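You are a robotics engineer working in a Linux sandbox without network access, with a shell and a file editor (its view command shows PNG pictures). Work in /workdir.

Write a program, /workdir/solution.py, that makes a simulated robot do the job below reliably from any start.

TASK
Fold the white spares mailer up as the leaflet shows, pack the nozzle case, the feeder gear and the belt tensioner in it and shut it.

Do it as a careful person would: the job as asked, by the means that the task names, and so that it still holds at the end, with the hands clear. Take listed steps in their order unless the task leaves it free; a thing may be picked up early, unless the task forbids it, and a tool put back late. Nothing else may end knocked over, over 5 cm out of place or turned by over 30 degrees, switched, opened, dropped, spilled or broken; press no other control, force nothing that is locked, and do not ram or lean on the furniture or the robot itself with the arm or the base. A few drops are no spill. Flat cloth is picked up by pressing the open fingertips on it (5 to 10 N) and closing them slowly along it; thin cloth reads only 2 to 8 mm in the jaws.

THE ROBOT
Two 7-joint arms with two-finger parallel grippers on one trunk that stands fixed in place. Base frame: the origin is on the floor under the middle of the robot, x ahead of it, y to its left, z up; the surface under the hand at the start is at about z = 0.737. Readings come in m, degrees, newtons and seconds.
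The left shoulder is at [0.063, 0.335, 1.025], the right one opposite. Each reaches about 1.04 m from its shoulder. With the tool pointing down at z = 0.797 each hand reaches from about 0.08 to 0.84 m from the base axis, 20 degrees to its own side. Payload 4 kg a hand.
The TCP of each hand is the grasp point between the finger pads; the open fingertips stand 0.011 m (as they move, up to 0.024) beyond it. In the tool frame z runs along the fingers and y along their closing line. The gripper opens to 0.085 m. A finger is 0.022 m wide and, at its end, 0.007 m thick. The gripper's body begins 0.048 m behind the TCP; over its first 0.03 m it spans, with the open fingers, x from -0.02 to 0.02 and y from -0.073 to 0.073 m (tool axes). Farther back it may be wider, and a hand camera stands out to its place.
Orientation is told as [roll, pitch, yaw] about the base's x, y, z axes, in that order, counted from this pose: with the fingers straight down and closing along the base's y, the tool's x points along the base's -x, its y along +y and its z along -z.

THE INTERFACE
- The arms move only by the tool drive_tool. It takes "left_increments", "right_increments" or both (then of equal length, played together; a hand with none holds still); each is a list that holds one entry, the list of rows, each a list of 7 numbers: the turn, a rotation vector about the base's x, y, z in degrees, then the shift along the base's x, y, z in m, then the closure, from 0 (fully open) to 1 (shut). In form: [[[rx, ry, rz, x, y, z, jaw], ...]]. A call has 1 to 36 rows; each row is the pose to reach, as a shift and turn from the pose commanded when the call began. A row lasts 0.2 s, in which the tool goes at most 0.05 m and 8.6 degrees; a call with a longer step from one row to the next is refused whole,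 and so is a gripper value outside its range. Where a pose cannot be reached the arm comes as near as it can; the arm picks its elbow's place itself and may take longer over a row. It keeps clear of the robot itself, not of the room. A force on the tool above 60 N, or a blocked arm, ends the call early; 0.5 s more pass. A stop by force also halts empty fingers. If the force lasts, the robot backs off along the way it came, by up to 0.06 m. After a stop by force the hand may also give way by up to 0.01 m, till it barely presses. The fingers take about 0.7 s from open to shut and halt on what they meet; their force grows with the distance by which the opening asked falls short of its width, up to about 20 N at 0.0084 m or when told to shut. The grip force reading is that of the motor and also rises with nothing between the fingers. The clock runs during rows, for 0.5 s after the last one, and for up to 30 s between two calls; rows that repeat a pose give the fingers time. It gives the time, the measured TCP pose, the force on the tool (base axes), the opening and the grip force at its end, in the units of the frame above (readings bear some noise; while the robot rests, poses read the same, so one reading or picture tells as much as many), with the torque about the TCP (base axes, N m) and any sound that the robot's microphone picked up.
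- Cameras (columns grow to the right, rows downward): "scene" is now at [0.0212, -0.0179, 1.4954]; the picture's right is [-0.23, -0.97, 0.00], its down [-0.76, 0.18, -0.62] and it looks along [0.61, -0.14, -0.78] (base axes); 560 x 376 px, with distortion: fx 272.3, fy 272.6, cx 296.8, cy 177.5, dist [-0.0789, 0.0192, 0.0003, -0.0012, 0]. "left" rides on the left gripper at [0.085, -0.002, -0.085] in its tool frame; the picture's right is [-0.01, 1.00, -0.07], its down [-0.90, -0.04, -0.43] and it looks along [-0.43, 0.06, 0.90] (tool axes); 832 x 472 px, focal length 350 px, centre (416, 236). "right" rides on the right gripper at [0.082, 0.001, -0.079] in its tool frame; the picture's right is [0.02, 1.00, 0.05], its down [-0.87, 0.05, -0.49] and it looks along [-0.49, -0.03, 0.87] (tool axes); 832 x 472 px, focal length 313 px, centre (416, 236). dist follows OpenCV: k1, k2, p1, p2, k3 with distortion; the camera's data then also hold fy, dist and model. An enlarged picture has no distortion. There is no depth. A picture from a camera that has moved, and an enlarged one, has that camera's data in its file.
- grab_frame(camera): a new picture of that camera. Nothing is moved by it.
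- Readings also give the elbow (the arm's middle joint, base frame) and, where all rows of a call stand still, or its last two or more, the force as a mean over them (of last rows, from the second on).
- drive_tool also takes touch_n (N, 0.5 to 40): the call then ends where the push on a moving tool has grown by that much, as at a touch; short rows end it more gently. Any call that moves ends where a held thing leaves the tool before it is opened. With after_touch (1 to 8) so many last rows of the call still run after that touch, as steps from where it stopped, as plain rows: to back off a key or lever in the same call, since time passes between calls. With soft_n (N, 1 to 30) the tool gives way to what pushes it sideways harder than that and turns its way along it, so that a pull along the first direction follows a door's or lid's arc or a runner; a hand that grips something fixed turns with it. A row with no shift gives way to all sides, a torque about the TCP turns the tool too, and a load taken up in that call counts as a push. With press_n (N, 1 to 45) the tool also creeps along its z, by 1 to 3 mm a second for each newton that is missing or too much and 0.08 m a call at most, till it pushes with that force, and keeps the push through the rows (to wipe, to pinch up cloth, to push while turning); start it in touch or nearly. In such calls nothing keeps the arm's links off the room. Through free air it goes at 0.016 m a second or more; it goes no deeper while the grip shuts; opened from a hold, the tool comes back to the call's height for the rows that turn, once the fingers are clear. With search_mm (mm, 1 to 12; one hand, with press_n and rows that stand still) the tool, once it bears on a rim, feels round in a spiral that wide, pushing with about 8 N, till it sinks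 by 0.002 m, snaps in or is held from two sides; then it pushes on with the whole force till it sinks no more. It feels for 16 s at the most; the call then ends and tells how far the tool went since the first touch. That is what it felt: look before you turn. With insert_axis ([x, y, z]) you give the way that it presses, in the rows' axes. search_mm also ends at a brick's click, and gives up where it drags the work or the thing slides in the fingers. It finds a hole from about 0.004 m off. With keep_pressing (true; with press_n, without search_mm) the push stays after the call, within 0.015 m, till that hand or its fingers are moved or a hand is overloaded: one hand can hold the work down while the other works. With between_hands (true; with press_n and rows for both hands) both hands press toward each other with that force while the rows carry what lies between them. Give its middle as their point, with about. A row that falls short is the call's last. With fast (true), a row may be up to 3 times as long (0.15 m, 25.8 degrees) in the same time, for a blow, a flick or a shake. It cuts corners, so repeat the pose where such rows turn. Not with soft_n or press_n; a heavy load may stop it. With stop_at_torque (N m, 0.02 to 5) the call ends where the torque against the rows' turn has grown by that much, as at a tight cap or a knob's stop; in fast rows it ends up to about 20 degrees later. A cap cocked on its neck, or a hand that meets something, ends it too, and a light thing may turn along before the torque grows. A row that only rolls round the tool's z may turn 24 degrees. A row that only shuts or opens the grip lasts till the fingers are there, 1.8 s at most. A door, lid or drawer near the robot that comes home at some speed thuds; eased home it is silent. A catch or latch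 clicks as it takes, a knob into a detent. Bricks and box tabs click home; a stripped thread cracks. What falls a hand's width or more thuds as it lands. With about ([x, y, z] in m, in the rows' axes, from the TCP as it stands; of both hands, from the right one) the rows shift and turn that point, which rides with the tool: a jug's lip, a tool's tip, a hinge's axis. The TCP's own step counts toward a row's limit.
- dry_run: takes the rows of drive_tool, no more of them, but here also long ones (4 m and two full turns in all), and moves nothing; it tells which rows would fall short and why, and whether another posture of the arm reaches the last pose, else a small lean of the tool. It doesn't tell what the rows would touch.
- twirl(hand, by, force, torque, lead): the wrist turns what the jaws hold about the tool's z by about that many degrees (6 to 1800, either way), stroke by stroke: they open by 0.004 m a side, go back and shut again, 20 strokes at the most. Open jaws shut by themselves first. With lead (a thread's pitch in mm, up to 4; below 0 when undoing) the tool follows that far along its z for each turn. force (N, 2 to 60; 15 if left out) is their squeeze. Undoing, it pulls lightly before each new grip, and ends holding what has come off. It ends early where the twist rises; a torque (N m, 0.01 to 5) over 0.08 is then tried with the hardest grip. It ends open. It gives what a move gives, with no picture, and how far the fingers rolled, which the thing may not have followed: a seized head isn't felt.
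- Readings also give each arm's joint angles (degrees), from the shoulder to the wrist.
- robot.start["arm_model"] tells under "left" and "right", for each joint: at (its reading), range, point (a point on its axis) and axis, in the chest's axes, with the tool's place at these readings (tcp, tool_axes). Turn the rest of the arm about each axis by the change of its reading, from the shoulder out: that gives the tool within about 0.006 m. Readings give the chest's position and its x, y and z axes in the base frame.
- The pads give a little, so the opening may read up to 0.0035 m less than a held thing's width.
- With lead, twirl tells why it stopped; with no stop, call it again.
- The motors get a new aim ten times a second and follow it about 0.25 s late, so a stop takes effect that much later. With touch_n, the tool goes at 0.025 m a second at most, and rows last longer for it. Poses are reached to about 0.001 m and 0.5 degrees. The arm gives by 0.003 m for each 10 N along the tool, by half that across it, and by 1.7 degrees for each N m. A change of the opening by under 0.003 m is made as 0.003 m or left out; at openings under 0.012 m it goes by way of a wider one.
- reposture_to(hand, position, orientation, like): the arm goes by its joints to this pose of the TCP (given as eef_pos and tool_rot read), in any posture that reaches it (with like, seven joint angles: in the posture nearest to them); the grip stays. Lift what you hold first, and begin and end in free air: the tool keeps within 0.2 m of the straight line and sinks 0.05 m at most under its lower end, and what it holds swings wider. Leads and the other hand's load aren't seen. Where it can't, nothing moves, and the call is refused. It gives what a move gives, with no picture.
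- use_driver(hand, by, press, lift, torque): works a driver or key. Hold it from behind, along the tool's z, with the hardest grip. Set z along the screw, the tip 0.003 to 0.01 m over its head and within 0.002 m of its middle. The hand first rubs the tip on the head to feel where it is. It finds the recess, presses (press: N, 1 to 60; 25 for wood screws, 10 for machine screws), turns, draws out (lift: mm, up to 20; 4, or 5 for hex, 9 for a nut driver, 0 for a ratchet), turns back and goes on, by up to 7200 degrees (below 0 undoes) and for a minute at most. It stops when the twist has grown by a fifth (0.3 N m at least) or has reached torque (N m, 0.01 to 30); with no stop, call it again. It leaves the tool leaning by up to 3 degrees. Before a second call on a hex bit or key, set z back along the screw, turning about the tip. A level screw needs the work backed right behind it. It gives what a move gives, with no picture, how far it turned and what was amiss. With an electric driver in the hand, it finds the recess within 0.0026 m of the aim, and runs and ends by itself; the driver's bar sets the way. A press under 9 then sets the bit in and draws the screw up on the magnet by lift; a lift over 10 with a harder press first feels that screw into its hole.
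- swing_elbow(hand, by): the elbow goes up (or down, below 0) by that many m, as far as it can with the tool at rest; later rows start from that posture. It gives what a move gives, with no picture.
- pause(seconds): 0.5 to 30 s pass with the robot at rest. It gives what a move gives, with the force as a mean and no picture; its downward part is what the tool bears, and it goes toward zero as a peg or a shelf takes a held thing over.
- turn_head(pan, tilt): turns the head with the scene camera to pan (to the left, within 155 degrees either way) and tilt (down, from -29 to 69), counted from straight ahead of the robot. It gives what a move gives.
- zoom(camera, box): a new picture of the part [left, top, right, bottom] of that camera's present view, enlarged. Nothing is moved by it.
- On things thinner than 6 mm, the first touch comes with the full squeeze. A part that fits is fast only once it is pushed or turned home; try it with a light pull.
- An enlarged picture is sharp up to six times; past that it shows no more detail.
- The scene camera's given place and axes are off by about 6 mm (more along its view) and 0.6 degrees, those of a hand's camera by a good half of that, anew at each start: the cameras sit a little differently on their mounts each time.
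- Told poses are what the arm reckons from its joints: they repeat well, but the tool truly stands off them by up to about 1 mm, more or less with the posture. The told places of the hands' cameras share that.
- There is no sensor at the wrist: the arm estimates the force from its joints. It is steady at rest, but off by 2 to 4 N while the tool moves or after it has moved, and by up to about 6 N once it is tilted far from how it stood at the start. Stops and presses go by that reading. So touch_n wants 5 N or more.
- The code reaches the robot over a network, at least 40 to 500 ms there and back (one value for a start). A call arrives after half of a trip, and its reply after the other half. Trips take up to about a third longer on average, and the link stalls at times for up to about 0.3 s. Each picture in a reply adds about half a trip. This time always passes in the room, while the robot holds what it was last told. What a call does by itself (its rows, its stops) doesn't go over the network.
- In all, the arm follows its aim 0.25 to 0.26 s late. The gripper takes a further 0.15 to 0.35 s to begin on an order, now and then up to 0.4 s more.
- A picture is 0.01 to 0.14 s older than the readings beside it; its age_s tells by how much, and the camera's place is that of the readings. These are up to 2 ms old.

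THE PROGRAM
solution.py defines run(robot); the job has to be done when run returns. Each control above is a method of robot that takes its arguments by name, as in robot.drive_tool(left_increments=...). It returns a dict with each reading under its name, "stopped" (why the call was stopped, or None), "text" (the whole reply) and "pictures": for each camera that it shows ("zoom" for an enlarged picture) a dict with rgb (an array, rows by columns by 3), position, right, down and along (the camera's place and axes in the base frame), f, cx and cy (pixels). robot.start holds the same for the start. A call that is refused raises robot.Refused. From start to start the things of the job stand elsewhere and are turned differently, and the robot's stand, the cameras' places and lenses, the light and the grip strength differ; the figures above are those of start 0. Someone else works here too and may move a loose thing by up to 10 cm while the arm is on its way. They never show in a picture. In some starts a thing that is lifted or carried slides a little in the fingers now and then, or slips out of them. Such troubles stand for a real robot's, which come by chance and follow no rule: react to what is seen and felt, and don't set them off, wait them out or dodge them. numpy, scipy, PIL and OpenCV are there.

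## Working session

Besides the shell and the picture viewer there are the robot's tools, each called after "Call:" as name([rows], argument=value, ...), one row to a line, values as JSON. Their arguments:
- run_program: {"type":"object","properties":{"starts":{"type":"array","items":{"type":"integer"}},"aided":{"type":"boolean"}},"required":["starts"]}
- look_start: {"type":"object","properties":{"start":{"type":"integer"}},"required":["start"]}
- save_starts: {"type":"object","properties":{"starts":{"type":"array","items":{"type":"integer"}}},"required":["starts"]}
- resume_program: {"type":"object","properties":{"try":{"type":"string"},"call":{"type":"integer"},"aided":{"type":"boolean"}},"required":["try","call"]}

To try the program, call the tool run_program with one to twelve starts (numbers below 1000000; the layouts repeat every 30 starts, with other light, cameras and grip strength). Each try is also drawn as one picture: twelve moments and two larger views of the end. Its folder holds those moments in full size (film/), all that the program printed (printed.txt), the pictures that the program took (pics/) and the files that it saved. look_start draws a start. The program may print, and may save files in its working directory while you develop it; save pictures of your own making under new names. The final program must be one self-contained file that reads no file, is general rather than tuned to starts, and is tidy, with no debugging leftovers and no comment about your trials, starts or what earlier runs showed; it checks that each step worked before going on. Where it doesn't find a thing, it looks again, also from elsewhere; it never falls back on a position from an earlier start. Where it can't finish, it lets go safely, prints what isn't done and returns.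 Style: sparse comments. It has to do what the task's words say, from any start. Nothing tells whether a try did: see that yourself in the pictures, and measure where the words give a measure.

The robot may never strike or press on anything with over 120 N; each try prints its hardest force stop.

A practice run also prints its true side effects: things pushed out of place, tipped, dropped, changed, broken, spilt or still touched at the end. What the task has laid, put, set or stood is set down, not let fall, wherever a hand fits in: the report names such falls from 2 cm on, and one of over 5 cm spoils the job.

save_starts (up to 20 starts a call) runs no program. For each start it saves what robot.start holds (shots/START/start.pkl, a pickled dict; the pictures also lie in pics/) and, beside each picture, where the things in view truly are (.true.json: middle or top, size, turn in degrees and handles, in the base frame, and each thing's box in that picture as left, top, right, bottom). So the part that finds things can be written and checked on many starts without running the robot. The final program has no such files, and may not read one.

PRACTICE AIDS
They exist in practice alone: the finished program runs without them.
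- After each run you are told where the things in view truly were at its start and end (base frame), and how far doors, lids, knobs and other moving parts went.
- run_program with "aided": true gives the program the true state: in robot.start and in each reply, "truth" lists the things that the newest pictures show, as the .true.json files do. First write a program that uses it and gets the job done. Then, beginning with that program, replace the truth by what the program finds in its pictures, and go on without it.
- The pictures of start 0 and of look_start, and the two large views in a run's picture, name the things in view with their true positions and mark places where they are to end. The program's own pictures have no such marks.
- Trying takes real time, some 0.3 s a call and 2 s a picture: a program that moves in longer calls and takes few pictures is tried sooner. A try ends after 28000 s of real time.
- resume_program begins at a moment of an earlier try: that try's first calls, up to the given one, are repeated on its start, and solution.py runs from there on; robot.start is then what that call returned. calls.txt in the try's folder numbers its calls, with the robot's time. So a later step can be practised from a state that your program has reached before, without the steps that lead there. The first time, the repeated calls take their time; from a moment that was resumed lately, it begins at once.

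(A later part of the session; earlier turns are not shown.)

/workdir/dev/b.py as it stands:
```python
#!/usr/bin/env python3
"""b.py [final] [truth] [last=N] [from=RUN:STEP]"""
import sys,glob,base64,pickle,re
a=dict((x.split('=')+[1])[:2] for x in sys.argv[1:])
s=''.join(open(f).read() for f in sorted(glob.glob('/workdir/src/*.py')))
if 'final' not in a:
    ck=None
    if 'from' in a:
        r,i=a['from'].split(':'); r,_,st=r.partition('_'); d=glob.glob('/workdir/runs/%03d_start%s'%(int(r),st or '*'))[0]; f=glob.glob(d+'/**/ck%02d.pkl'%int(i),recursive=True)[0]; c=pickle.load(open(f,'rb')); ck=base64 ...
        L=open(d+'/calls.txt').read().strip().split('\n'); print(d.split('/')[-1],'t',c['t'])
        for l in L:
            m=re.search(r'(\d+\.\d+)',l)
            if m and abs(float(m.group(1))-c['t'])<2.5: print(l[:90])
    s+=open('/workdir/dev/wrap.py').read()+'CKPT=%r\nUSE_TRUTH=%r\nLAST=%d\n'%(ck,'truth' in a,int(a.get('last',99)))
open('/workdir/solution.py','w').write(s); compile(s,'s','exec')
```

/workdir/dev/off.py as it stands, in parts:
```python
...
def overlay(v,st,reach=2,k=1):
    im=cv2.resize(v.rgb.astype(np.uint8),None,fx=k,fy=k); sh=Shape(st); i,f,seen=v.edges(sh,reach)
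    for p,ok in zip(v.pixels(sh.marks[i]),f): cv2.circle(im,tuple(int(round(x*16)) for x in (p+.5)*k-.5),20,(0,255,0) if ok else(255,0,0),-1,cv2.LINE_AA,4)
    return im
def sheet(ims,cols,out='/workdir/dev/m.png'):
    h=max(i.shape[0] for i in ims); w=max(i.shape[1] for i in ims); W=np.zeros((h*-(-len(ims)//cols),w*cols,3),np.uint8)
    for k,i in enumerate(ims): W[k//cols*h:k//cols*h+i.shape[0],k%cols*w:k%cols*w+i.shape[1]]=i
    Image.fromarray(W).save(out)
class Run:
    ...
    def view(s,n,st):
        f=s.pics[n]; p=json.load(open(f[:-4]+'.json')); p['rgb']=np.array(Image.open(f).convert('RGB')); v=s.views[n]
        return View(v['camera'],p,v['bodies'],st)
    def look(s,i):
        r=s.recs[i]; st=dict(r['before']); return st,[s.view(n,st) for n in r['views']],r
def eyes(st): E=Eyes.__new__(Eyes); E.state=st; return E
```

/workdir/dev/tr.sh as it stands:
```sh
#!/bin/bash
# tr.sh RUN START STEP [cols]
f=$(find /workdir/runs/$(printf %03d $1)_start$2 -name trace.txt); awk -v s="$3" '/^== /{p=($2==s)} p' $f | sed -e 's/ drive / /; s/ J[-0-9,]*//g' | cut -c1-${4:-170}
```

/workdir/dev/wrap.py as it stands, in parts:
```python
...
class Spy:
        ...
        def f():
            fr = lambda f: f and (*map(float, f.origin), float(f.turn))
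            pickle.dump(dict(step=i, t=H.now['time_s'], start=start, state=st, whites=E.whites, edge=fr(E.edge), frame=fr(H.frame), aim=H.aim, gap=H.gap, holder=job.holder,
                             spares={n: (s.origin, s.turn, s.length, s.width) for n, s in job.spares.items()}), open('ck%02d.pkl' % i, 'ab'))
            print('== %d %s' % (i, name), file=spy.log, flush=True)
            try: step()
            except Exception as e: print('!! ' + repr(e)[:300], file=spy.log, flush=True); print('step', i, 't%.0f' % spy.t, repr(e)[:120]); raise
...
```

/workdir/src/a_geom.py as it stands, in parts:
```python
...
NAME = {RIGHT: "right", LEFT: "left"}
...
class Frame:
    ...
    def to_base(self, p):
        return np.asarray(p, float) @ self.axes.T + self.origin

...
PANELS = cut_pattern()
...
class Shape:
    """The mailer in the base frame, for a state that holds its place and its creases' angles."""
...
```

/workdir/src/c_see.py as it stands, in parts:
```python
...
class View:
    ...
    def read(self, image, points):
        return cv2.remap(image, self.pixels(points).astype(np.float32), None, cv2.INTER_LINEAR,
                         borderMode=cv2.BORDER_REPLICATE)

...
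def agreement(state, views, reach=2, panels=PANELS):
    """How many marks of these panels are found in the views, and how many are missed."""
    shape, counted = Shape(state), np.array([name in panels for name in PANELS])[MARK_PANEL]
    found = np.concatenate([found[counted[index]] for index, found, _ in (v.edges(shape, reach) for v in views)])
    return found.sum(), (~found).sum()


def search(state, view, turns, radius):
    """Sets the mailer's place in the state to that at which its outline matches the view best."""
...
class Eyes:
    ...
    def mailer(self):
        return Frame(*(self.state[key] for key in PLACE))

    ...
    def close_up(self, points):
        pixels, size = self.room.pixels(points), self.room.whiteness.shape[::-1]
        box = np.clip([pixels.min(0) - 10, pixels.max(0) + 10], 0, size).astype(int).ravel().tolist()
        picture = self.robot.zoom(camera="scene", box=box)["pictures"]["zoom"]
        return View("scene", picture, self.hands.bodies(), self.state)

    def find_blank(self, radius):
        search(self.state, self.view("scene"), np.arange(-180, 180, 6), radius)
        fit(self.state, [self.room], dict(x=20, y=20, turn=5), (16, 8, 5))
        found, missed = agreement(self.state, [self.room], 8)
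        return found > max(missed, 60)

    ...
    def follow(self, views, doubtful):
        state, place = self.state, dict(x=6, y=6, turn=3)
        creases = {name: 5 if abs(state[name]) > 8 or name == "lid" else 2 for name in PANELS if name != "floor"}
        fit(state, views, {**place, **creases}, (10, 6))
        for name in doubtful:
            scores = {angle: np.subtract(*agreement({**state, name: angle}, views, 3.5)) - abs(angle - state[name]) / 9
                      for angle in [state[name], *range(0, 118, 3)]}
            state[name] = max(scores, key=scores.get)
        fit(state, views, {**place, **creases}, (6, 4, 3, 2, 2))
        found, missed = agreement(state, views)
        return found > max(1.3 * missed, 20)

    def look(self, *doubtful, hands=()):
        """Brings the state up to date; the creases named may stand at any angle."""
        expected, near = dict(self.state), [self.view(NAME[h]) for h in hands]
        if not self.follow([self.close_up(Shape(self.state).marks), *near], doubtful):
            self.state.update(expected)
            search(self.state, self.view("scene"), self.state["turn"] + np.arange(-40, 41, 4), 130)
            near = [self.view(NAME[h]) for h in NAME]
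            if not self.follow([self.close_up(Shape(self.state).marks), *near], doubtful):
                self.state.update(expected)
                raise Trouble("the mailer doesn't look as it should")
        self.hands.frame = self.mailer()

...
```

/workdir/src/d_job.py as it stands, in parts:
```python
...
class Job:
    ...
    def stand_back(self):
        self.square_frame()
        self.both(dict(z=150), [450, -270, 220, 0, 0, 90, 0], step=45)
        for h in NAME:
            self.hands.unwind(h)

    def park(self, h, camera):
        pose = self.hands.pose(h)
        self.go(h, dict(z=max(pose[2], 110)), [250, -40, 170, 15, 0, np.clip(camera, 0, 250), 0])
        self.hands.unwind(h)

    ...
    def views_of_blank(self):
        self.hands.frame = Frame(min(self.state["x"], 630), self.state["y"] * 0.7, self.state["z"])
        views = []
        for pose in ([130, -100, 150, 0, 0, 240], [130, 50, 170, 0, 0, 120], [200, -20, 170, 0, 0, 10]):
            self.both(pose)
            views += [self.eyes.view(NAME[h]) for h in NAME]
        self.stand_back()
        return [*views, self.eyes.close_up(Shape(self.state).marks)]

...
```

View /workdir/dev/m.png

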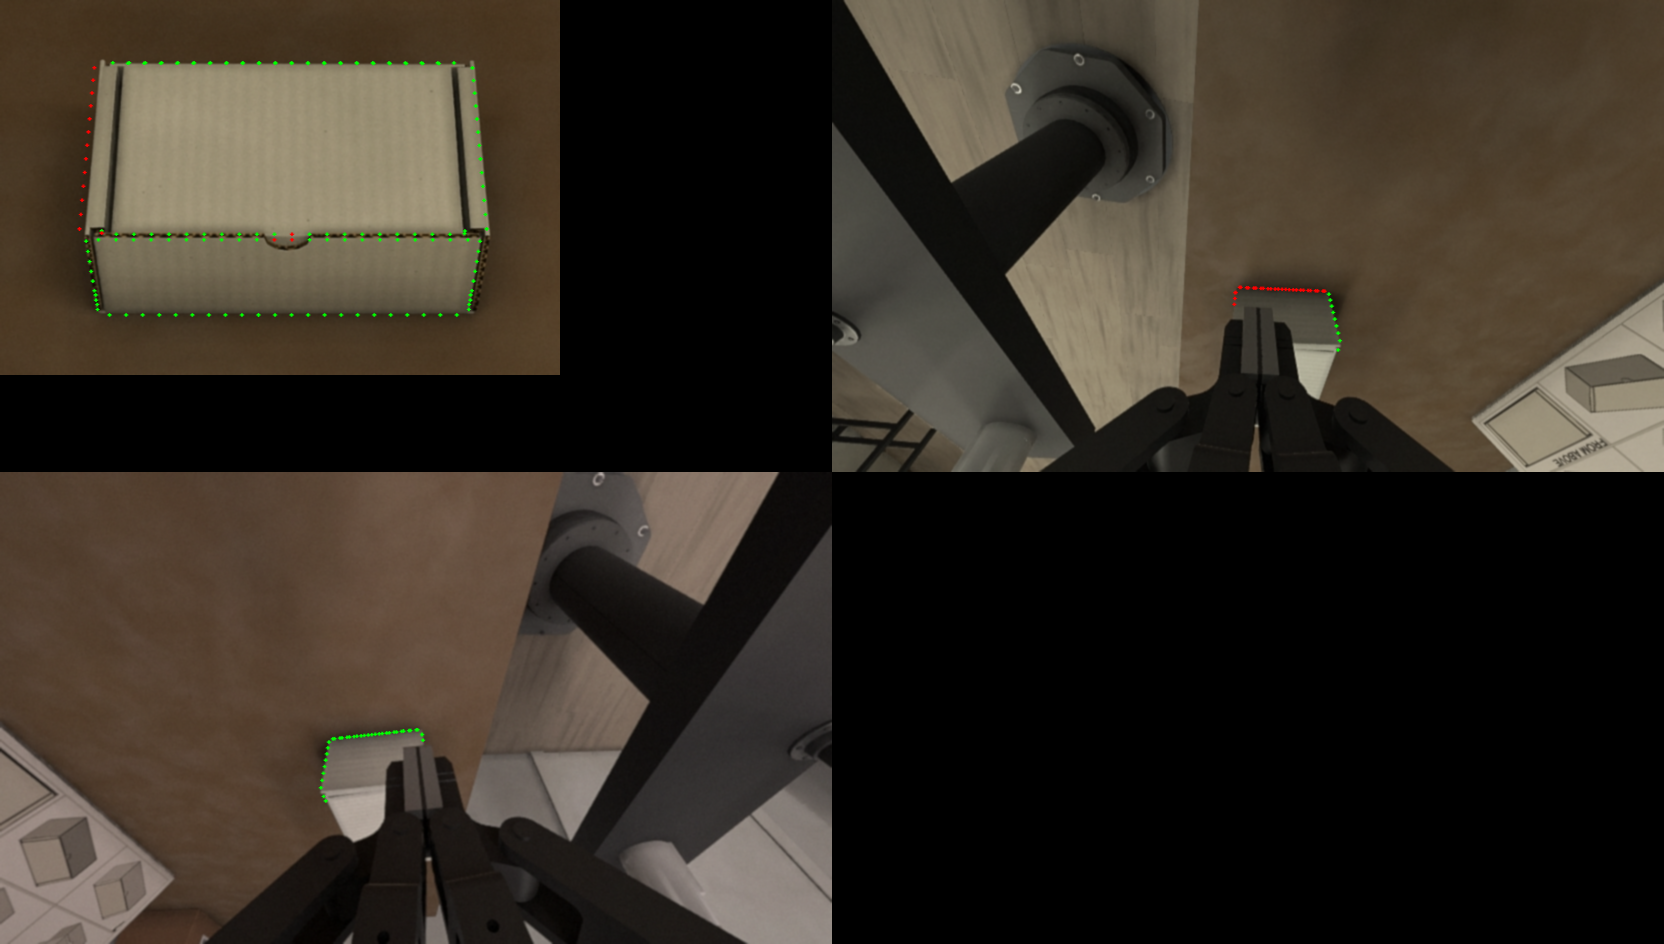

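```bash
cd /workdir && cat > /tmp/t8.py <<'E'
exec(open('/workdir/dev/off.py').read())
for name in sys.argv[1:]:
    R=Run(name); o=name+':'; P=[]
    for i,r in enumerate(R.recs):
        if r['kind']!='follow' or not r['truth'] or not r['doubtful']: continue
        st,V,r=R.look(i); d=[n for n in r['doubtful'] if n.split()[-1] not in('top','inner')]; ok=eyes(st).follow(V,d); t=r['truth']
        o+=''.join(' %s%s=%.0f(%.0f)'%('' if ok else '!',''.join(w[0] for w in n.split()),st[n],t.get(n,-1)) for n in d)
    print(o)
E
python3 /tmp/t8.py 040_start29 037_start29 037_start26 036_start10
python3 - <<'E'
s=open('/workdir/src/c_see.py').read()
s=s.replace('''            scores = {angle: np.subtract(*agreement({**state, name: angle}, views, 3.5)) - abs(angle - state[name]) / 9
                      for angle in [state[name], *range(0, 118, 3)]}
''','''            scores = {angle: np.dot(agreement({**state, name: angle}, views, 3.5), (1, -2)) - abs(angle - state[name]) / 6
                      for angle in [state[name], *range(0, 118, 3)]}
''')
open('/workdir/src/c_see.py','w').write(s)
E
python3 /tmp/t8.py 040_start29 037_start29 037_start26 036_start10
```

```text
040_start29: bw=82(81) lo=88(90) ro=89(90) t=60(60) rw=92(-1) lw=96(-1) l=45(92)
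037_start29: fw=84(83) bw=42(-1) bw=80(83) rbe=89(-1) rfe=93(89) lbe=93(-1) lfe=94(88) bw=82(81)
037_start26: fw=83(82) bw=38(-1) bw=81(83) rbe=92(-1) rfe=92(90) lbe=90(-1) lfe=92(91) bw=83(82)
036_start10: fw=82(82) bw=39(-1) bw=81(83) rbe=90(-1) rfe=90(89) lbe=92(-1) lfe=90(90) bw=81(81) lo=88(90)
040_start29: bw=82(81) lo=88(90) ro=89(90) t=60(60) rw=92(-1) lw=96(-1) l=86(92)
037_start29: fw=84(83) bw=42(-1) bw=80(83) rbe=89(-1) rfe=93(89) lbe=93(-1) lfe=94(88) bw=82(81)
037_start26: fw=83(82) bw=38(-1) bw=81(83) rbe=92(-1) rfe=92(90) lbe=90(-1) lfe=92(91) bw=83(82)
036_start10: fw=82(82) bw=39(-1) bw=81(83) rbe=90(-1) rfe=90(89) lbe=92(-1) lfe=90(90) bw=81(81) lo=88(90)
```

```bash
cd /workdir && python3 - <<'E'
s=open('src/c_see.py').read()
s=s.replace('''    def find_blank(self, radius):''','''    def whole_mailer(self):
        return self.close_up(np.vstack([Shape(self.state).marks, self.mailer().to_base([0, 50, 170])]))

    def find_blank(self, radius):''')
s=s.replace("[self.close_up(Shape(self.state).marks), *near]","[self.whole_mailer(), *near]")
open('src/c_see.py','w').write(s)
s=open('src/d_job.py').read()
s=s.replace("self.eyes.close_up(Shape(self.state).marks)","self.eyes.whole_mailer()")
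s=s.replace('''        for h in NAME:
            self.park(h, 0)
        self.state.update({"tuck"''','''        for h in NAME:
            self.park(h, 90)
        self.state.update({"tuck"''')
open('src/d_job.py','w').write(s)
E
python3 dev/b.py
```

```text
(no output)
```

Call:
run_program(starts=[24,10,13,23], aided=true)

```text
start 24: the program ran to its end; ended at 776 s after 372 calls; force stops 0; side effects: none; picture: runs/041_start24/film.png
truly, at the start (base frame, m): white spares mailer middle [0.68, 0.064, 0.738], turned 118.0 degrees; nozzle case middle [0.714, -0.276, 0.745], turned 57.0 degrees; white spares mailer inside top [0.676, 0.062, 0.739], turned 118.0 degrees; feeder gear middle [0.546, 0.347, 0.744], turned -109.0 degrees; belt tensioner middle [0.637, -0.234, 0.745], turned -100.0 degrees; white spares mailer left lid wing middle [0.581, -0.111, 0.738], turned to 0.0 degrees (shut 90.0, open 0.0); white spares mailer right inner wall middle [0.584, 0.242, 0.738], turned to -0.0 degrees (shut 90.0, open 0.0); white spares mailer right wall top middle [0.601, 0.21, 0.738], turned to -0.0 degrees (shut 90.0, open 0.0); white spares mailer tuck flap middle [0.459, -0.055, 0.738], turned to -0.0 degrees (shut 90.0, open 0.0); white spares mailer right back ear middle [0.552, 0.123, 0.738], turned to 0.0 degrees (shut 90.0, open 0.0); white spares mailer right outer wall middle [0.619, 0.177, 0.738], turned to -0.0 degrees (shut 90.0, open 0.0); white spares mailer right lid wing middle [0.479, 0.078, 0.738], turned to 0.0 degrees (shut 90.0, open 0.0); white spares mailer lid middle [0.53, -0.017, 0.738], turned to -0.0 degrees (shut 90.0, open 0.0); white spares mailer left back ear middle [0.659, -0.075, 0.738], turned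 to 0.0 degrees (shut 90.0, open 0.0); white spares mailer right front ear middle [0.701, 0.203, 0.738], turned to -0.0 degrees (shut 90.0, open 0.0); white spares mailer back wall middle [0.604, 0.023, 0.738], turned to -0.0 degrees (shut 90.0, open 0.0)
truly, at the end (base frame, m): white spares mailer middle [0.542, 0.001, 0.738], turned -87.0 degrees; white spares mailer right wall top middle [0.547, -0.089, 0.807], turned to 88.5 degrees (shut 90.0, open 0.0); white spares mailer left wall top middle [0.537, 0.091, 0.807], turned to 82.9 degrees (shut 90.0, open 0.0); white spares mailer right front ear middle [0.518, -0.09, 0.771], turned to 89.4 degrees (shut 90.0, open 0.0); white spares mailer right outer wall middle [0.547, -0.092, 0.772], turned to 89.6 degrees (shut 90.0, open 0.0); white spares mailer left outer wall middle [0.537, 0.095, 0.772], turned to 89.6 degrees (shut 90.0, open 0.0); white spares mailer left front ear middle [0.508, 0.09, 0.771], turned to 89.5 degrees (shut 90.0, open 0.0); white spares mailer right inner wall middle [0.547, -0.085, 0.773], turned to 90.9 degrees (shut 90.0, open 0.0); white spares mailer right lid wing middle [0.549, -0.078, 0.779], turned to 94.7 degrees (shut 90.0, open 0.0); white spares mailer left inner wall middle [0.537, 0.088, 0.774], turned to 96.4 degrees (shut 90.0, open 0.0); white spares mailer left lid wing middle [0.54, 0.082, 0.779], turned to 93.3 degrees (shut 90.0, open 0.0); white spares mailer lid middle [0.542, 0.001, 0.804], turned to 91.4 degrees (shut 90.0, open 0.0); white spares mailer front wall middle [0.49, -0.002, 0.772], turned to 88.8 degrees (shut 90.0, open 0.0); white spares mailer tuck flap middle [0.493, -0.002, 0.771], turned to 88.2 degrees (shut 90.0, open 0.0); white spares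 mailer back wall middle [0.593, 0.004, 0.772], turned to 91.1 degrees (shut 90.0, open 0.0)
truly, parts that move: white spares mailer left lid wing turns from 90 (shut) to 0 (open) degrees: 0 at the start, -0.2 to 159.4 on the way, 93.3 at the end; white spares mailer right inner wall turns from 90 (shut) to 0 (open) degrees: -0 at the start, -0 to 108.9 on the way, 90.9 at the end; white spares mailer right wall top turns from 90 (shut) to 0 (open) degrees: -0 at the start, -0 to 88.7 on the way, 88.5 at the end; white spares mailer tuck flap turns from 90 (shut) to 0 (open) degrees: -0 at the start, -0.3 to 118.6 on the way, 88.2 at the end; white spares mailer right back ear turns from 90 (shut) to 0 (open) degrees: 0 at the start, -20.9 to 154.9 on the way, 89.5 at the end; white spares mailer right outer wall turns from 90 (shut) to 0 (open) degrees: -0 at the start, -0 to 90.4 on the way, 89.6 at the end; white spares mailer right lid wing turns from 90 (shut) to 0 (open) degrees: 0 at the start, -1.1 to 161.1 on the way, 94.7 at the end; white spares mailer lid turns from 90 (shut) to 0 (open) degrees: -0 at the start, -1.4 to 91.5 on the way, 91.4 at the end
The mailer is folded, packed and shut.
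t775 Fmax 34

start 10: the program ran to its end; ended at 769 s after 374 calls; force stops 0; side effects: none; picture: runs/041_start10/film.png
truly, at the start (base frame, m): white spares mailer middle [0.594, -0.183, 0.739], turned -106.0 degrees; nozzle case middle [0.718, 0.223, 0.745], turned -6.0 degrees; white spares mailer inside top [0.598, -0.184, 0.74], turned -106.0 degrees; feeder gear middle [0.459, -0.469, 0.745], turned -53.0 degrees; belt tensioner middle [0.664, -0.411, 0.745], turned 77.0 degrees; white spares mailer right inner wall middle [0.538, -0.378, 0.739], turned to -0.0 degrees (shut 90.0, open 0.0); white spares mailer right wall top middle [0.548, -0.342, 0.739], turned to -0.0 degrees (shut 90.0, open 0.0); white spares mailer left front ear middle [0.544, -0.051, 0.739], turned to -0.0 degrees (shut 90.0, open 0.0); white spares mailer left inner wall middle [0.65, 0.012, 0.739], turned to -0.0 degrees (shut 90.0, open 0.0); white spares mailer right outer wall middle [0.559, -0.306, 0.739], turned to -0.0 degrees (shut 90.0, open 0.0); white spares mailer left wall top middle [0.64, -0.023, 0.739], turned to -0.0 degrees (shut 90.0, open 0.0); white spares mailer left outer wall middle [0.629, -0.06, 0.739], turned to -0.0 degrees (shut 90.0, open 0.0); white spares mailer right front ear middle [0.482, -0.268, 0.739], turned to -0.0 degrees (shut 90.0, open 0.0); white spares mailer right back ear middle [0.644, -0.314, 0.739], turned to 0.0 degrees (shut 90.0, open 0.0); white spares mailer front wall middle [0.512, -0.159, 0.739], turned to 0.0 degrees (shut 90.0, open 0.0); white spares mailer left back ear middle [0.706, -0.098, 0.739], turned to 0.0 degrees (shut 90.0, open 0.0)
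truly, at the end (base frame, m): white spares mailer middle [0.604, 0.001, 0.739], turned -86.0 degrees; white spares mailer right wall top middle [0.61, -0.089, 0.808], turned to 88.2 degrees (shut 90.0, open 0.0); white spares mailer left wall top middle [0.598, 0.091, 0.808], turned to 80.1 degrees (shut 90.0, open 0.0); white spares mailer right lid wing middle [0.607, -0.078, 0.79], turned to 97.0 degrees (shut 90.0, open 0.0); white spares mailer left lid wing middle [0.597, 0.08, 0.79], turned to 95.4 degrees (shut 90.0, open 0.0); white spares mailer right front ear middle [0.578, -0.091, 0.774], turned to 89.4 degrees (shut 90.0, open 0.0); white spares mailer left front ear middle [0.566, 0.089, 0.774], turned to 89.5 degrees (shut 90.0, open 0.0); white spares mailer right outer wall middle [0.61, -0.093, 0.773], turned to 89.6 degrees (shut 90.0, open 0.0); white spares mailer left outer wall middle [0.598, 0.094, 0.773], turned to 89.7 degrees (shut 90.0, open 0.0); white spares mailer left inner wall middle [0.599, 0.087, 0.775], turned to 99.2 degrees (shut 90.0, open 0.0); white spares mailer right inner wall middle [0.61, -0.085, 0.774], turned to 91.2 degrees (shut 90.0, open 0.0); white spares mailer lid middle [0.605, 0.001, 0.815], turned to 80.8 degrees (shut 90.0, open 0.0); white spares mailer tuck flap middle [0.555, -0.003, 0.791], turned to 95.9 degrees (shut 90.0, open 0.0); white spares mailer front wall middle [0.549, -0.003, 0.773], turned to 83.5 degrees (shut 90.0, open 0.0); white spares mailer back wall middle [0.655, 0.004, 0.773], turned to 91.1 degrees (shut 90.0, open 0.0)
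truly, parts that move: white spares mailer right inner wall turns from 90 (shut) to 0 (open) degrees: -0 at the start, -0 to 109.2 on the way, 91.2 at the end; white spares mailer right wall top turns from 90 (shut) to 0 (open) degrees: -0 at the start, -0 to 88.2 on the way, 88.2 at the end; white spares mailer left front ear turns from 90 (shut) to 0 (open) degrees: -0 at the start, -13.4 to 153.6 on the way, 89.5 at the end; white spares mailer left inner wall turns from 90 (shut) to 0 (open) degrees: -0 at the start, -0 to 111.8 on the way, 99.2 at the end; white spares mailer right outer wall turns from 90 (shut) to 0 (open) degrees: -0 at the start, -0 to 90.3 on the way, 89.6 at the end; white spares mailer left wall top turns from 90 (shut) to 0 (open) degrees: -0 at the start, -0.3 to 82 on the way, 80.1 at the end; white spares mailer left outer wall turns from 90 (shut) to 0 (open) degrees: -0 at the start, -0.1 to 90.4 on the way, 89.7 at the end; white spares mailer right front ear turns from 90 (shut) to 0 (open) degrees: -0 at the start, -13.4 to 152.6 on the way, 89.4 at the end
step 13 t762 Trouble("the lid doesn't stay shut")
Stopped: the lid doesn't stay shut. Not done: shut the lid.
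t769 Fmax 34

start 13: the program ran to its end; ended at 840 s after 370 calls; force stops 0; side effects: none; picture: runs/041_start13/film.png
truly, at the start (base frame, m): white spares mailer middle [0.601, -0.016, 0.743], turned 134.0 degrees; nozzle case middle [0.535, 0.204, 0.749], turned -58.0 degrees; white spares mailer inside top [0.598, -0.019, 0.744], turned 134.0 degrees; feeder gear middle [0.609, -0.32, 0.749], turned 64.0 degrees; belt tensioner middle [0.558, -0.358, 0.75], turned -55.0 degrees; white spares mailer tuck flap middle [0.42, -0.192, 0.743], turned to -0.0 degrees (shut 90.0, open 0.0); white spares mailer left lid wing middle [0.554, -0.212, 0.743], turned to 0.0 degrees (shut 90.0, open 0.0); white spares mailer right inner wall middle [0.459, 0.129, 0.743], turned to -0.0 degrees (shut 90.0, open 0.0); white spares mailer right wall top middle [0.485, 0.102, 0.743], turned to -0.0 degrees (shut 90.0, open 0.0); white spares mailer lid middle [0.478, -0.135, 0.743], turned to -0.0 degrees (shut 90.0, open 0.0); white spares mailer right outer wall middle [0.511, 0.075, 0.743], turned to -0.0 degrees (shut 90.0, open 0.0); white spares mailer right back ear middle [0.461, 0.005, 0.743], turned to 0.0 degrees (shut 90.0, open 0.0); white spares mailer right front ear middle [0.583, 0.123, 0.743], turned to -0.0 degrees (shut 90.0, open 0.0); white spares mailer left back ear middle [0.618, -0.156, 0.743], turned to 0.0 degrees (shut 90.0, open 0.0); white spares mailer back wall middle [0.539, -0.077, 0.743], turned to -0.0 degrees (shut 90.0, open 0.0); white spares mailer right lid wing middle [0.404, -0.058, 0.743], turned to 0.0 degrees (shut 90.0, open 0.0)
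truly, at the end (base frame, m): white spares mailer middle [0.553, -0.001, 0.743], turned -91.0 degrees; white spares mailer right wall top middle [0.551, -0.091, 0.812], turned to 89.3 degrees (shut 90.0, open 0.0); white spares mailer left wall top middle [0.555, 0.089, 0.812], turned to 86.8 degrees (shut 90.0, open 0.0); white spares mailer right front ear middle [0.522, -0.09, 0.776], turned to 89.5 degrees (shut 90.0, open 0.0); white spares mailer right outer wall middle [0.551, -0.094, 0.778], turned to 89.6 degrees (shut 90.0, open 0.0); white spares mailer left outer wall middle [0.555, 0.093, 0.778], turned to 89.6 degrees (shut 90.0, open 0.0); white spares mailer left front ear middle [0.526, 0.09, 0.776], turned to 89.5 degrees (shut 90.0, open 0.0); white spares mailer right inner wall middle [0.552, -0.087, 0.778], turned to 90.1 degrees (shut 90.0, open 0.0); white spares mailer right lid wing middle [0.554, -0.081, 0.784], turned to 94.6 degrees (shut 90.0, open 0.0); white spares mailer left inner wall middle [0.555, 0.086, 0.779], turned to 92.6 degrees (shut 90.0, open 0.0); white spares mailer left lid wing middle [0.557, 0.079, 0.784], turned to 94.6 degrees (shut 90.0, open 0.0); white spares mailer lid middle [0.553, -0.001, 0.81], turned to 91.4 degrees (shut 90.0, open 0.0); white spares mailer front wall middle [0.501, 0.0, 0.777], turned to 89.3 degrees (shut 90.0, open 0.0); white spares mailer tuck flap middle [0.504, 0.0, 0.776], turned to 88.2 degrees (shut 90.0, open 0.0); white spares mailer back wall middle [0.604, -0.002, 0.777], turned to 91.1 degrees (shut 90.0, open 0.0)
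truly, parts that move: white spares mailer tuck flap turns from 90 (shut) to 0 (open) degrees: -0 at the start, -0.6 to 119.9 on the way, 88.2 at the end; white spares mailer left lid wing turns from 90 (shut) to 0 (open) degrees: 0 at the start, 0 to 161.5 on the way, 94.6 at the end; white spares mailer right inner wall turns from 90 (shut) to 0 (open) degrees: -0 at the start, -0 to 109 on the way, 90.1 at the end; white spares mailer right wall top turns from 90 (shut) to 0 (open) degrees: -0 at the start, -0 to 90.2 on the way, 89.3 at the end; white spares mailer lid turns from 90 (shut) to 0 (open) degrees: -0 at the start, -1.2 to 91.5 on the way, 91.4 at the end; white spares mailer right outer wall turns from 90 (shut) to 0 (open) degrees: -0 at the start, -0 to 90.3 on the way, 89.6 at the end; white spares mailer right back ear turns from 90 (shut) to 0 (open) degrees: 0 at the start, -19.7 to 154.8 on the way, 89.4 at the end; white spares mailer right front ear turns from 90 (shut) to 0 (open) degrees: -0 at the start, -14.6 to 151.3 on the way, 89.5 at the end
The mailer is folded, packed and shut.
t838 Fmax 30

start 23: the program ran to its end; ended at 744 s after 377 calls; force stops 0; side effects: none; picture: runs/041_start23/film.png
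truly, at the start (base frame, m): white spares mailer middle [0.604, -0.055, 0.733], turned -66.0 degrees; nozzle case middle [0.458, -0.145, 0.74], turned -165.0 degrees; white spares mailer inside top [0.607, -0.054, 0.735], turned -66.0 degrees; feeder gear middle [0.569, -0.406, 0.739], turned 161.0 degrees; belt tensioner middle [0.606, 0.379, 0.74], turned -34.0 degrees; white spares mailer right front ear middle [0.573, -0.193, 0.733], turned to -0.0 degrees (shut 90.0, open 0.0); white spares mailer front wall middle [0.526, -0.091, 0.733], turned to 0.0 degrees (shut 90.0, open 0.0); white spares mailer left inner wall middle [0.52, 0.129, 0.733], turned to -0.0 degrees (shut 90.0, open 0.0); white spares mailer right outer wall middle [0.656, -0.172, 0.733], turned to -0.0 degrees (shut 90.0, open 0.0); white spares mailer right wall top middle [0.672, -0.207, 0.733], turned to -0.0 degrees (shut 90.0, open 0.0); white spares mailer left wall top middle [0.536, 0.096, 0.733], turned to -0.0 degrees (shut 90.0, open 0.0); white spares mailer right inner wall middle [0.687, -0.24, 0.733], turned to -0.0 degrees (shut 90.0, open 0.0); white spares mailer left front ear middle [0.48, 0.013, 0.733], turned to -0.0 degrees (shut 90.0, open 0.0); white spares mailer left outer wall middle [0.551, 0.061, 0.733], turned to -0.0 degrees (shut 90.0, open 0.0); white spares mailer left back ear middle [0.634, 0.082, 0.733], turned to 0.0 degrees (shut 90.0, open 0.0); white spares mailer right back ear middle [0.727, -0.123, 0.733], turned to 0.0 degrees (shut 90.0, open 0.0)
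truly, at the end (base frame, m): white spares mailer middle [0.553, 0.005, 0.733], turned -91.0 degrees; white spares mailer left wall top middle [0.554, 0.095, 0.803], turned to 87.0 degrees (shut 90.0, open 0.0); white spares mailer right wall top middle [0.552, -0.085, 0.803], turned to 89.6 degrees (shut 90.0, open 0.0); white spares mailer left outer wall middle [0.554, 0.099, 0.768], turned to 89.6 degrees (shut 90.0, open 0.0); white spares mailer right front ear middle [0.523, -0.085, 0.767], turned to 89.5 degrees (shut 90.0, open 0.0); white spares mailer left front ear middle [0.525, 0.096, 0.767], turned to 89.5 degrees (shut 90.0, open 0.0); white spares mailer right outer wall middle [0.552, -0.088, 0.768], turned to 89.6 degrees (shut 90.0, open 0.0); white spares mailer left inner wall middle [0.554, 0.092, 0.769], turned to 92.4 degrees (shut 90.0, open 0.0); white spares mailer right inner wall middle [0.552, -0.081, 0.769], turned to 89.8 degrees (shut 90.0, open 0.0); white spares mailer left lid wing middle [0.556, 0.085, 0.775], turned to 94.8 degrees (shut 90.0, open 0.0); white spares mailer right lid wing middle [0.554, -0.075, 0.775], turned to 94.8 degrees (shut 90.0, open 0.0); white spares mailer lid middle [0.553, 0.005, 0.8], turned to 91.5 degrees (shut 90.0, open 0.0); white spares mailer front wall middle [0.501, 0.006, 0.768], turned to 89.3 degrees (shut 90.0, open 0.0); white spares mailer tuck flap middle [0.504, 0.006, 0.767], turned to 88.2 degrees (shut 90.0, open 0.0); white spares mailer back wall middle [0.604, 0.005, 0.768], turned to 91.1 degrees (shut 90.0, open 0.0)
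truly, parts that move: white spares mailer right front ear turns from 90 (shut) to 0 (open) degrees: -0 at the start, -13.1 to 149.6 on the way, 89.5 at the end; white spares mailer front wall turns from 90 (shut) to 0 (open) degrees: 0 at the start, 0 to 141.4 on the way, 89.3 at the end; white spares mailer left inner wall turns from 90 (shut) to 0 (open) degrees: -0 at the start, -0 to 110.6 on the way, 92.4 at the end; white spares mailer right outer wall turns from 90 (shut) to 0 (open) degrees: -0 at the start, -0 to 90.2 on the way, 89.6 at the end; white spares mailer right wall top turns from 90 (shut) to 0 (open) degrees: -0 at the start, -0 to 90 on the way, 89.6 at the end; white spares mailer left wall top turns from 90 (shut) to 0 (open) degrees: -0 at the start, -0.3 to 87.5 on the way, 87 at the end; white spares mailer right inner wall turns from 90 (shut) to 0 (open) degrees: -0 at the start, -0 to 109.2 on the way, 89.8 at the end; white spares mailer left front ear turns from 90 (shut) to 0 (open) degrees: -0 at the start, -13.1 to 151.3 on the way, 89.5 at the end
The mailer is folded, packed and shut.
t744 Fmax 38
```

```bash
cd /workdir; dev/tr.sh 41 10 13 150 | grep -v 'pause view'; for s in 10 24 13; do echo $s; dev/tr.sh 41 $s 7 | grep -v -e 'pause view' | tail -16 | head -14 | cut -d' ' -f1,3-; done
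```

```text
== 13 shut the lid
t707 let_go:997 R 23,-52,33 w50 F-1,1,1 | -1,-0,2 y-0 t0 
t710 let_go:998 R 250,-40,171 w0 F-1,-1,0 | -1,-0,2 y-0 t0 
  look t712 #38 ok 240/66 err -0.2,-0.9,0.4 l=-6(-0) rw=94(97) lt=90(80) li=90(99)
t715 shut:1191 L 98,-4,85 w57 F1,1,-1 | -1,0,2 y-0 t0 
t716 shut:1192 L 98,-3,70 w57 F0,-1,6 | 0,0,2 y-0 t0 
t722 shut:1193 R 0,74,208 w70 F-2,-0,1 | 0,0,2 y-0 t0 
t726 shut:1194 R 1,21,153 w40 F0,-0,5 | 0,0,2 y-0 t0  l=10 t=106
t732 shut:1195 R -0,-19,86 w46 F0,-2,5 | 0,1,2 y-0 t0  l=66 t=111
t735 shut:1197 R 0,-33,91 w76 F-1,2,4 | 0,1,2 y-0 t0  fw=83 l=62 t=100
t738 shut:1198 R -0,-35,76 w78 F-1,4,11 | 0,1,2 y-0 t0  l=80 t=96
t741 pause shut:1199 R -0,-36,75 w78 F-1,3,11 | 0,1,2 y-0 t0 
t743 shut:1200 R 0,-40,111 w76 F-0,0,-0 | 0,1,2 y-0 t0 
t744 shut:1201 R 30,-85,54 w0 F-1,2,2 | 0,1,2 y-0 t0 
t747 shut:1202 R 30,-62,54 w0 F2,-2,-0 | 1,7,2 y4 t0 
t748 shut:1203 R 30,-85,54 w0 F-1,0,0 | 1,7,2 y4 t0 
t749 shut:1204 L 98,-4,110 w57 F1,-0,-1 | 1,7,2 y4 t0 
t752 shut:1206 R 250,-40,170 w0 F-4,-1,0 | 1,7,2 y4 t0  bw=91
t756 repos reposture:324 R 250,-40,170 w0 F-0,-2,-2 | 1,7,2 y4 t0 
t759 shut:1206 L 250,-40,170 w0 F1,-0,-1 | 1,7,2 y4 t0 
  look t762 #39 ok 339/59 err 0.3,-1.2,-0.4 l=81(81) t=90(96) rt=91(88) rw=90(97) lt=90(80) li=90(99) lw=92(95)
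!! Trouble("the lid doesn't stay shut")
t764 give_up:1215 R 245,-61,170 w30 F-1,1,0 | -1,-0,2 y0 t0 
t766 give_up:1216 R 245,-61,260 w30 F-1,-1,-1 | -1,-0,2 y0 t0 
t768 give_up:1215 L 255,-33,171 w30 F1,-0,-1 | -1,-0,2 y0 t0 
t769 give_up:1216 L 254,-34,261 w30 F1,0,-2 | -1,-0,2 y0 t0 
10
t372 L 77,-8,57 w75 F1,-0,2 | -2,-1,2 y-0 t0  li=26 lt=69
t377 L 85,-8,28 w21 F-0,-0,3 | -2,-1,2 y-0 t0  li=96
t380 L 87,22,27 w18 F-1,-2,2 | -1,-1,2 y-0 t0  li=104 lt=66
t382 L 87,21,19 w18 F-0,-2,11 | -2,-1,2 y-0 t0  lt=68
t384 L 91,22,19 w9 F-2,-3,13 | -1,-1,2 y-0 t0  li=112
t385 L 90,22,19 w9 F-4,-7,22 | -1,-1,2 y-0 t0 
t388 L 89,23,19 w16 F-6,-6,26 | -1,0,2 y-0 t0  li=110
t390 L 89,23,19 w19 F-4,-3,11 | -1,0,2 y-0 t0 
t392 L 90,23,19 w9 F-2,-0,9 | -1,0,2 y-0 t0 
t394 L 89,24,19 w9 F-5,-7,27 | 0,0,2 y-0 t0  lt=70
t398 L 89,23,17 w16 F-7,-6,32 | -1,0,2 y-0 t0  li=100 lt=80 HEARD click
t399 L 89,24,18 w30 F-8,-7,32 | -1,0,2 y-0 t0  li=97 lt=82
t401 L 88,-20,101 w30 F1,-0,0 | -2,-2,2 y-0 t0  li=99 lt=80
 look t402 #21 ok 151/14 err 2.3,-2.5,0.2 rfe=96(89) lo=88(90) lt=90(80) li=90(99)
24
t390 R 51,-52,34 w3 F-0,1,1 | 2,0,4 y-0 t1  fw=90 li=4 lo=9 lt=5 ro=1
t394 L 104,-8,122 w0 F1,-2,2 | 2,0,3 y-0 t0  li=6 lo=82 lt=7
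t395 L 89,-8,124 w0 F-0,0,2 | 1,0,3 y-0 t0  lfe=89 lo=89
t397 L 123,-8,109 w75 F1,-1,2 | 2,0,3 y-0 t0 
t400 L 77,-8,57 w75 F1,-1,4 | 1,0,3 y-0 t0  li=23 lt=72
t404 L 84,-8,28 w23 F1,-2,2 | 1,0,3 y-0 t0  li=88 lt=77
t408 L 85,21,28 w18 F3,-3,2 | 1,1,3 y-0 t0  li=94
t410 L 85,23,20 w18 F5,-1,10 | 1,0,3 y-0 t0  li=96 lt=75
t411 L 88,23,20 w10 F3,-2,9 | 1,0,3 y-0 t0  li=110 lt=70
t413 L 88,23,20 w9 F4,-3,19 | 2,0,3 y-0 t0 
t415 L 87,23,18 w16 F-0,-5,28 | 2,0,3 y-0 t0  li=99 lt=80 HEARD click
t417 L 87,22,18 w30 F-1,-7,28 | 2,0,3 y-0 t0  li=95 lt=84
t418 L 89,-21,101 w30 F0,-0,1 | 2,0,3 y-0 t0  lt=83
 look t420 #23 ok 148/20 err 1.7,-1.5,0.2 rfe=93(88) lo=89(90) lt=90(83) li=90(96)
13
t412 R 51,-53,34 w3 F0,1,1 | -0,-2,3 y0 t1  fw=90 li=4 lo=9 lt=5 ro=1
t416 L 103,-7,121 w0 F-1,-2,1 | -0,-1,3 y0 t1  li=6 lo=83 lt=7
t418 L 89,-8,124 w0 F1,-2,1 | -0,-1,3 y0 t0  lfe=90 lo=90
t420 L 123,-7,108 w75 F-1,-2,1 | -0,-1,3 y0 t0 
t424 L 77,-8,57 w76 F2,-1,3 | -0,-2,2 y0 t0  li=12 lt=81
t428 L 84,-7,29 w21 F1,1,4 | -0,-2,2 y0 t0  lbe=91 li=77 lt=88
t431 L 84,20,29 w19 F1,-4,4 | 2,4,2 y-2 t1  lbe=89 li=89 lt=80
t434 L 84,22,20 w19 F1,-5,11 | 1,2,2 y-1 t0  li=95 lt=76
t436 L 88,22,20 w11 F1,-0,11 | 1,1,3 y-1 t0  li=109 lt=69
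t438 L 88,22,19 w10 F-0,-7,22 | 1,1,2 y-1 t0  li=107 lt=73
t441 L 87,22,18 w16 F-2,-8,28 | 1,1,2 y-1 t0  li=95 lt=85 HEARD click
t443 L 86,21,18 w30 F-3,-8,28 | 2,1,2 y-1 t0  lbe=91 li=93 lt=87
t445 L 88,-20,99 w30 F1,1,-0 | -0,-2,2 y0 t0  lbe=89
 look t446 #23 ok 162/17 err 2.7,-0.9,-0.2 lbe=96(89) lo=89(90) lw=2(9)
```

```bash
cd /workdir && cat > dev/sum.py <<'E'
#!/usr/bin/env python3
"""sum.py RUN : anomalies in the traces"""
import sys,glob,re
for f in sorted(glob.glob('/workdir/runs/%03d_*/**/trace.txt'%int(sys.argv[1]),recursive=True)):
    step=0; out=[]; cnt={}; last=''
    for l in open(f):
        l=l.rstrip()
        if l.startswith('=='): step=int(l.split()[1]); continue
        cnt[step]=cnt.get(step,0)+(' drive ' in l)
        m=re.match(r'  (look|cal) t(\d+) #(\d+) (\w+) (\d+)/(\d+) (err|at) (\S+)(.*)',l)
        if m:
            e=[float(x) for x in m[8].split(',')]; bad=[a for a in re.findall(r'(\w+)=(-?\d+)\((-?\d+)\)',m[9]) if abs(int(a[1])-int(a[2]))>7]; last=m[9]
            if m[4]!='ok' or int(m[5])<1.8*int(m[6]) or bad or (m[7]=='err' and (max(abs(e[0]),abs(e[1]))>3 or abs(e[2])>1.5)): out.append('s%d#%s %s %s/%s %s %s'%(step,m[3],m[4],m[5],m[6],m[8],' '.join('%s=%s(%s)'%a for a in bad)))
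        m=re.match(r'  spare (\w+) \w+ (\S+) ?(.*)',l)
        if m:
            e=re.search(r'err \[\s*(\S+)\s+(\S+?)\s*\]',l)
            if not m[3] or (e and max(abs(float(e[1])),abs(float(e[2])))>7): out.append('s%d %s %s %s'%(step,m[1],m[2],e[0] if e else 'NONE'))
        F=[max(abs(int(x)) for x in v.split(',')) for v in re.findall(r' F(-?\d+,-?\d+,-?\d+)',l)]
        if F and max(F)>(40 if step in(3,4,7,8) else 16): out.append('s%d %s F%d'%(step,l.split()[2],max(F)))
        if 'STOP' in l and 'feel' not in l: out.append('s%d %s STOP %s'%(step,l.split()[2],l.split('STOP')[1][28:60]))
        if 'HEARD' in l and not('click' in l and step in(7,8)): out.append('s%d %s %s'%(step,l.split()[2],l.split('HEARD')[1][:30]))
        if 'repos' in l and step: out.append('s%d repost'%step)
        if l.startswith('!!'): out.append('s%d %s'%(step,l[:100]))
    print(f.split('/')[3],'calls',' '.join(str(v) for v in cnt.values()),'| last',last); print('   ','; '.join(out))
E
python3 dev/sum.py 41
```

```text
041_start10 calls 8 23 3 8 26 6 8 26 22 50 8 7 11 20 | last  l=81(81) t=90(96) rt=91(88) rw=90(97) lt=90(80) li=90(99) lw=92(95)
    s4 fold_back:1058 STOP ): the held thing left the tool;; s7#21 ok 151/14 2.3,-2.5,0.2 lt=90(80) li=90(99); s8 repost; s8#22 ok 195/36 0.2,-2.2,0.8 lt=90(80) li=90(99); s8#23 ok 135/17 0.3,-1.8,0.4 lt=90(80) li=90(99); s8#24 ok 121/19 2.4,-0.5,0.3 lt=90(80) li=90(99); s9#25 ok 167/22 0.3,-2.5,0.2 lt=90(80) li=90(99); s9#26 ok 160/26 0.1,-2.3,0.2 lt=90(80) li=90(99); s9#27 ok 163/22 0.2,-2.2,0.2 lt=90(80) li=90(99); s9#28 ok 162/23 0.2,-2.0,0.2 li=90(99); s9#29 ok 159/28 0.3,-2.1,0.3 lt=90(80); s9#30 ok 158/28 0.1,-2.3,0.3 li=90(99); s10#31 ok 172/41 -1.5,-1.4,0.1 lt=90(80) li=90(99); s10#32 ok 96/18 0.4,-1.6,0.4 lt=90(80) li=90(99); s10#33 ok 178/88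 -1.0,4.5,0.2 lt=90(80) li=90(99); s11#34 ok 157/11 0.6,0.3,0.2 lt=90(80) li=90(99); s12 repost; s12#35 ok 188/36 -0.2,1.5,0.2 t=58(47) lt=90(80) li=90(99); s12#36 ok 94/35 0.3,-0.0,0.3 t=58(47) lt=90(80) li=90(99); s12#37 ok 129/48 0.2,-0.6,0.3 li=90(99); s13#38 ok 240/66 -0.2,-0.9,0.4 lt=90(80) li=90(99); s13 repost; s13#39 ok 339/59 0.3,-1.2,-0.4 lt=90(80) li=90(99); s13 !! Trouble("the lid doesn't stay shut")
041_start13 calls 8 23 6 8 26 6 8 22 22 50 8 7 11 17 | last  lbe=95(90) lt=90(87)
    s4 fold_back:1058 STOP ): the held thing left the tool;; s8#24 ok 191/49 3.4,-2.7,-0.0 ; s8#25 ok 150/13 3.5,-2.6,-0.9 ; s8#26 ok 109/24 3.4,0.6,-0.4 ; s9#27 ok 170/23 4.1,-2.8,-0.3 ; s9#28 ok 174/23 3.8,-2.3,-0.6 ; s9#29 ok 160/31 4.2,-2.5,-0.2 ; s9#30 ok 170/22 3.9,-2.4,-0.3 l=-7(1); s9#31 ok 171/22 4.0,-2.5,-0.3 l=-9(1); s9#32 ok 165/26 3.8,-2.5,-0.3 l=-9(1); s10#33 ok 186/37 3.3,-2.5,-0.4 l=-9(1); s10#34 ok 110/10 4.1,-1.3,-1.4 l=-8(1); s10#35 ok 179/68 3.8,-0.6,-1.3 ; s11#36 ok 137/40 3.1,-0.4,-1.5 l=-9(0); s12 repost; s12#37 ok 215/60 0.7,0.6,0.1 l=-9(-1); s12#38 ok 105/10 3.6,-0.8,-0.0 l=-11(-1); s12#39 ok 121/48 3.4,-3.3,-0.0 ; s13#40 ok 211/50 3.3,-1.4,-0.1 ; s13 shut:1202 STOP ): the held thing left the tool;
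041_start23 calls 16 12 3 8 26 6 8 26 22 50 8 7 11 16 | last  l=91(92) lt=90(87)
    s0#0 BAD 483/667 -0.1,-1.5,-0.0 ; s1 nozzle right#18 err [-9.7 -2.3]; s4 fold_back:1058 STOP ): the held thing left the tool;; s5#14 ok 386/41 2.1,-1.2,0.1 rbe=90(153); s6#18 ok 346/104 0.6,0.8,-0.7 lbe=94(156); s12 repost; s12#35 ok 209/52 -0.3,1.3,-0.4 t=59(47); s12#36 ok 90/39 2.5,0.9,-0.1 t=59(47)
041_start24 calls 8 23 7 8 26 6 8 22 22 50 8 7 11 16 | last  l=90(91) rfe=94(89) lt=89(83) li=89(96)
    s1 belt right#10 err [ 2.2 13. ]; s3 repost; s4 fold_back:1058 STOP ): the held thing left the tool;; s5#16 ok 360/74 0.4,-0.2,0.1 lbe=1(-7); s5#17 ok 389/48 -0.3,0.2,0.2 lbe=1(-7); s6 repost; s6#20 ok 384/44 -0.4,1.0,0.2 lbe=91(153); s8#26 ok 109/24 3.6,0.2,-0.6 ; s9#28 ok 171/14 1.5,0.9,0.5 l=-9(1); s9#29 ok 169/18 1.7,1.5,0.3 l=-10(1); s9 belt right#64 err [ 2.1 12.6]; s9#30 ok 169/17 1.5,1.6,0.3 l=-10(1); s9#31 ok 175/19 1.3,0.9,-0.3 l=-10(1); s9#32 ok 173/20 1.5,0.9,-0.2 l=-10(1); s10#33 ok 148/43 1.1,-1.5,0.4 bw=92(83) l=-13(1); s10#34 ok 101/13 2.3,1.4,-0.2 l=-11(1); s10#35 ok 169/96 -1.0,1.4,-0.0 ; s12 repost; s12#37 ok 219/45 -0.7,1.5,-0.3 t=59(47); s12#38 ok 93/40 1.5,2.6,-0.1 t=59(47); s12#39 ok 118/77 1.2,1.5,-0.2 
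```

```bash
cd /workdir && dev/tr.sh 41 10 9 | grep -e spare -e set_down:9..\ .*,[0-9]\ w -e stow:113[5-7] | cut -d'|' -f1; cat > /tmp/t7.py <<'E'
exec(open('/workdir/dev/off.py').read())
R=Run('041_start13'); st,V,r=R.look(27); t={**st,**r['truth']}; print({k:round(float(v)) for k,v in t.items() if k in PANELS}, [round(st['scene',i],2) for i in range(6)], st['z'])
ims=[overlay(V[0],t,2,1.6)]
R=Run('041_start10'); 
n=[v['n'] for v in R.views.values() if v['camera']!='scene' and v['t']<R.recs[31]['t']-3][-1]; ims.append(R.view(n,st).rgb.astype(np.uint8))
st,V,r=R.look(38); ims.append(cv2.resize(V[0].rgb.astype(np.uint8),None,fx=1.3,fy=1.3))
st,V,r=R.look(39); ims.append(V[1].rgb.astype(np.uint8))
sheet(ims,2)
E
python3 /tmp/t7.py; grep edge $(find runs/041_start13 -name trace.txt) | head -1
```

```text
== 9 pack the spares
  spare nozzle case scene#55 [647.4 338.8] 82 55x34 err [-2.6 -6.2] -2
  spare nozzle case left#57 [649.5 346. ] 84 58x39 err [-0.5  1. ] -0
t508 set_down:911 L 15,8,9 w39 F2,1,1 
t510 set_down:912 L 15,8,9 w48 F1,-0,1 
t512 stow:1135 L -23,7,11 w0 F1,0,-1 
t514 stow:1136 L 18,8,11 w0 F1,1,-1 
t515 stow:1137 L 0,8,51 w0 F1,1,-0 
  spare nozzle case left#59 [609.8  47.2] 87 59x39 err [ 2.8 -0.8] 1
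  spare belt tensioner scene#60 [ 678.9 -419.1] 166 57x25 err [ 0.9 -0.1] -1
  spare belt tensioner right#62 [ 677.4 -420.2] 167 54x26 err [-0.6 -1.2] -0
t547 set_down:911 R 20,9,9 w24 F-0,-1,0 
t548 set_down:912 R 21,8,9 w33 F-1,-1,-1 
t550 stow:1135 R -10,8,10 w0 F-0,0,-0 
t552 stow:1136 R 33,7,9 w0 F-1,1,-1 
t553 stow:1137 R -0,8,50 w0 F-3,0,-0 
  spare belt tensioner right#64 [612.6 -59.6] 94 52x22 err [ 4.6 -1.6] -1
  spare feeder gear scene#65 [ 461.5 -469.2] 90 38x38 err [ 2.5 -0.2] 53
  spare feeder gear right#67 [ 457.9 -470.1] 96 42x42 err [-1.1 -1.1] 59
t584 set_down:911 R 7,8,8 w45 F-1,0,2 
t585 set_down:912 R 7,8,8 w54 F-1,-1,3 
  spare feeder gear right#69 [607.   -8.7] 27 42x40 err [ 4.  -0.7] 57
{'floor': 0, 'front wall': 90, 'back wall': 84, 'lid': 0, 'tuck': 1, 'right front ear': 90, 'right back ear': 89, 'right outer': 90, 'right top': 89, 'right inner': 90, 'right wing': 4, 'left front ear': 90, 'left back ear': 96, 'left outer': 90, 'left top': 87, 'left inner': 92, 'left wing': 9} [np.float64(3.59), np.float64(-0.34), np.float64(12.48), np.float64(0.23), np.float64(-0.4), np.float64(0.2)] 741.3210062420864
  z 741.3 [0.741, 0.744] edge 444 1.0
```

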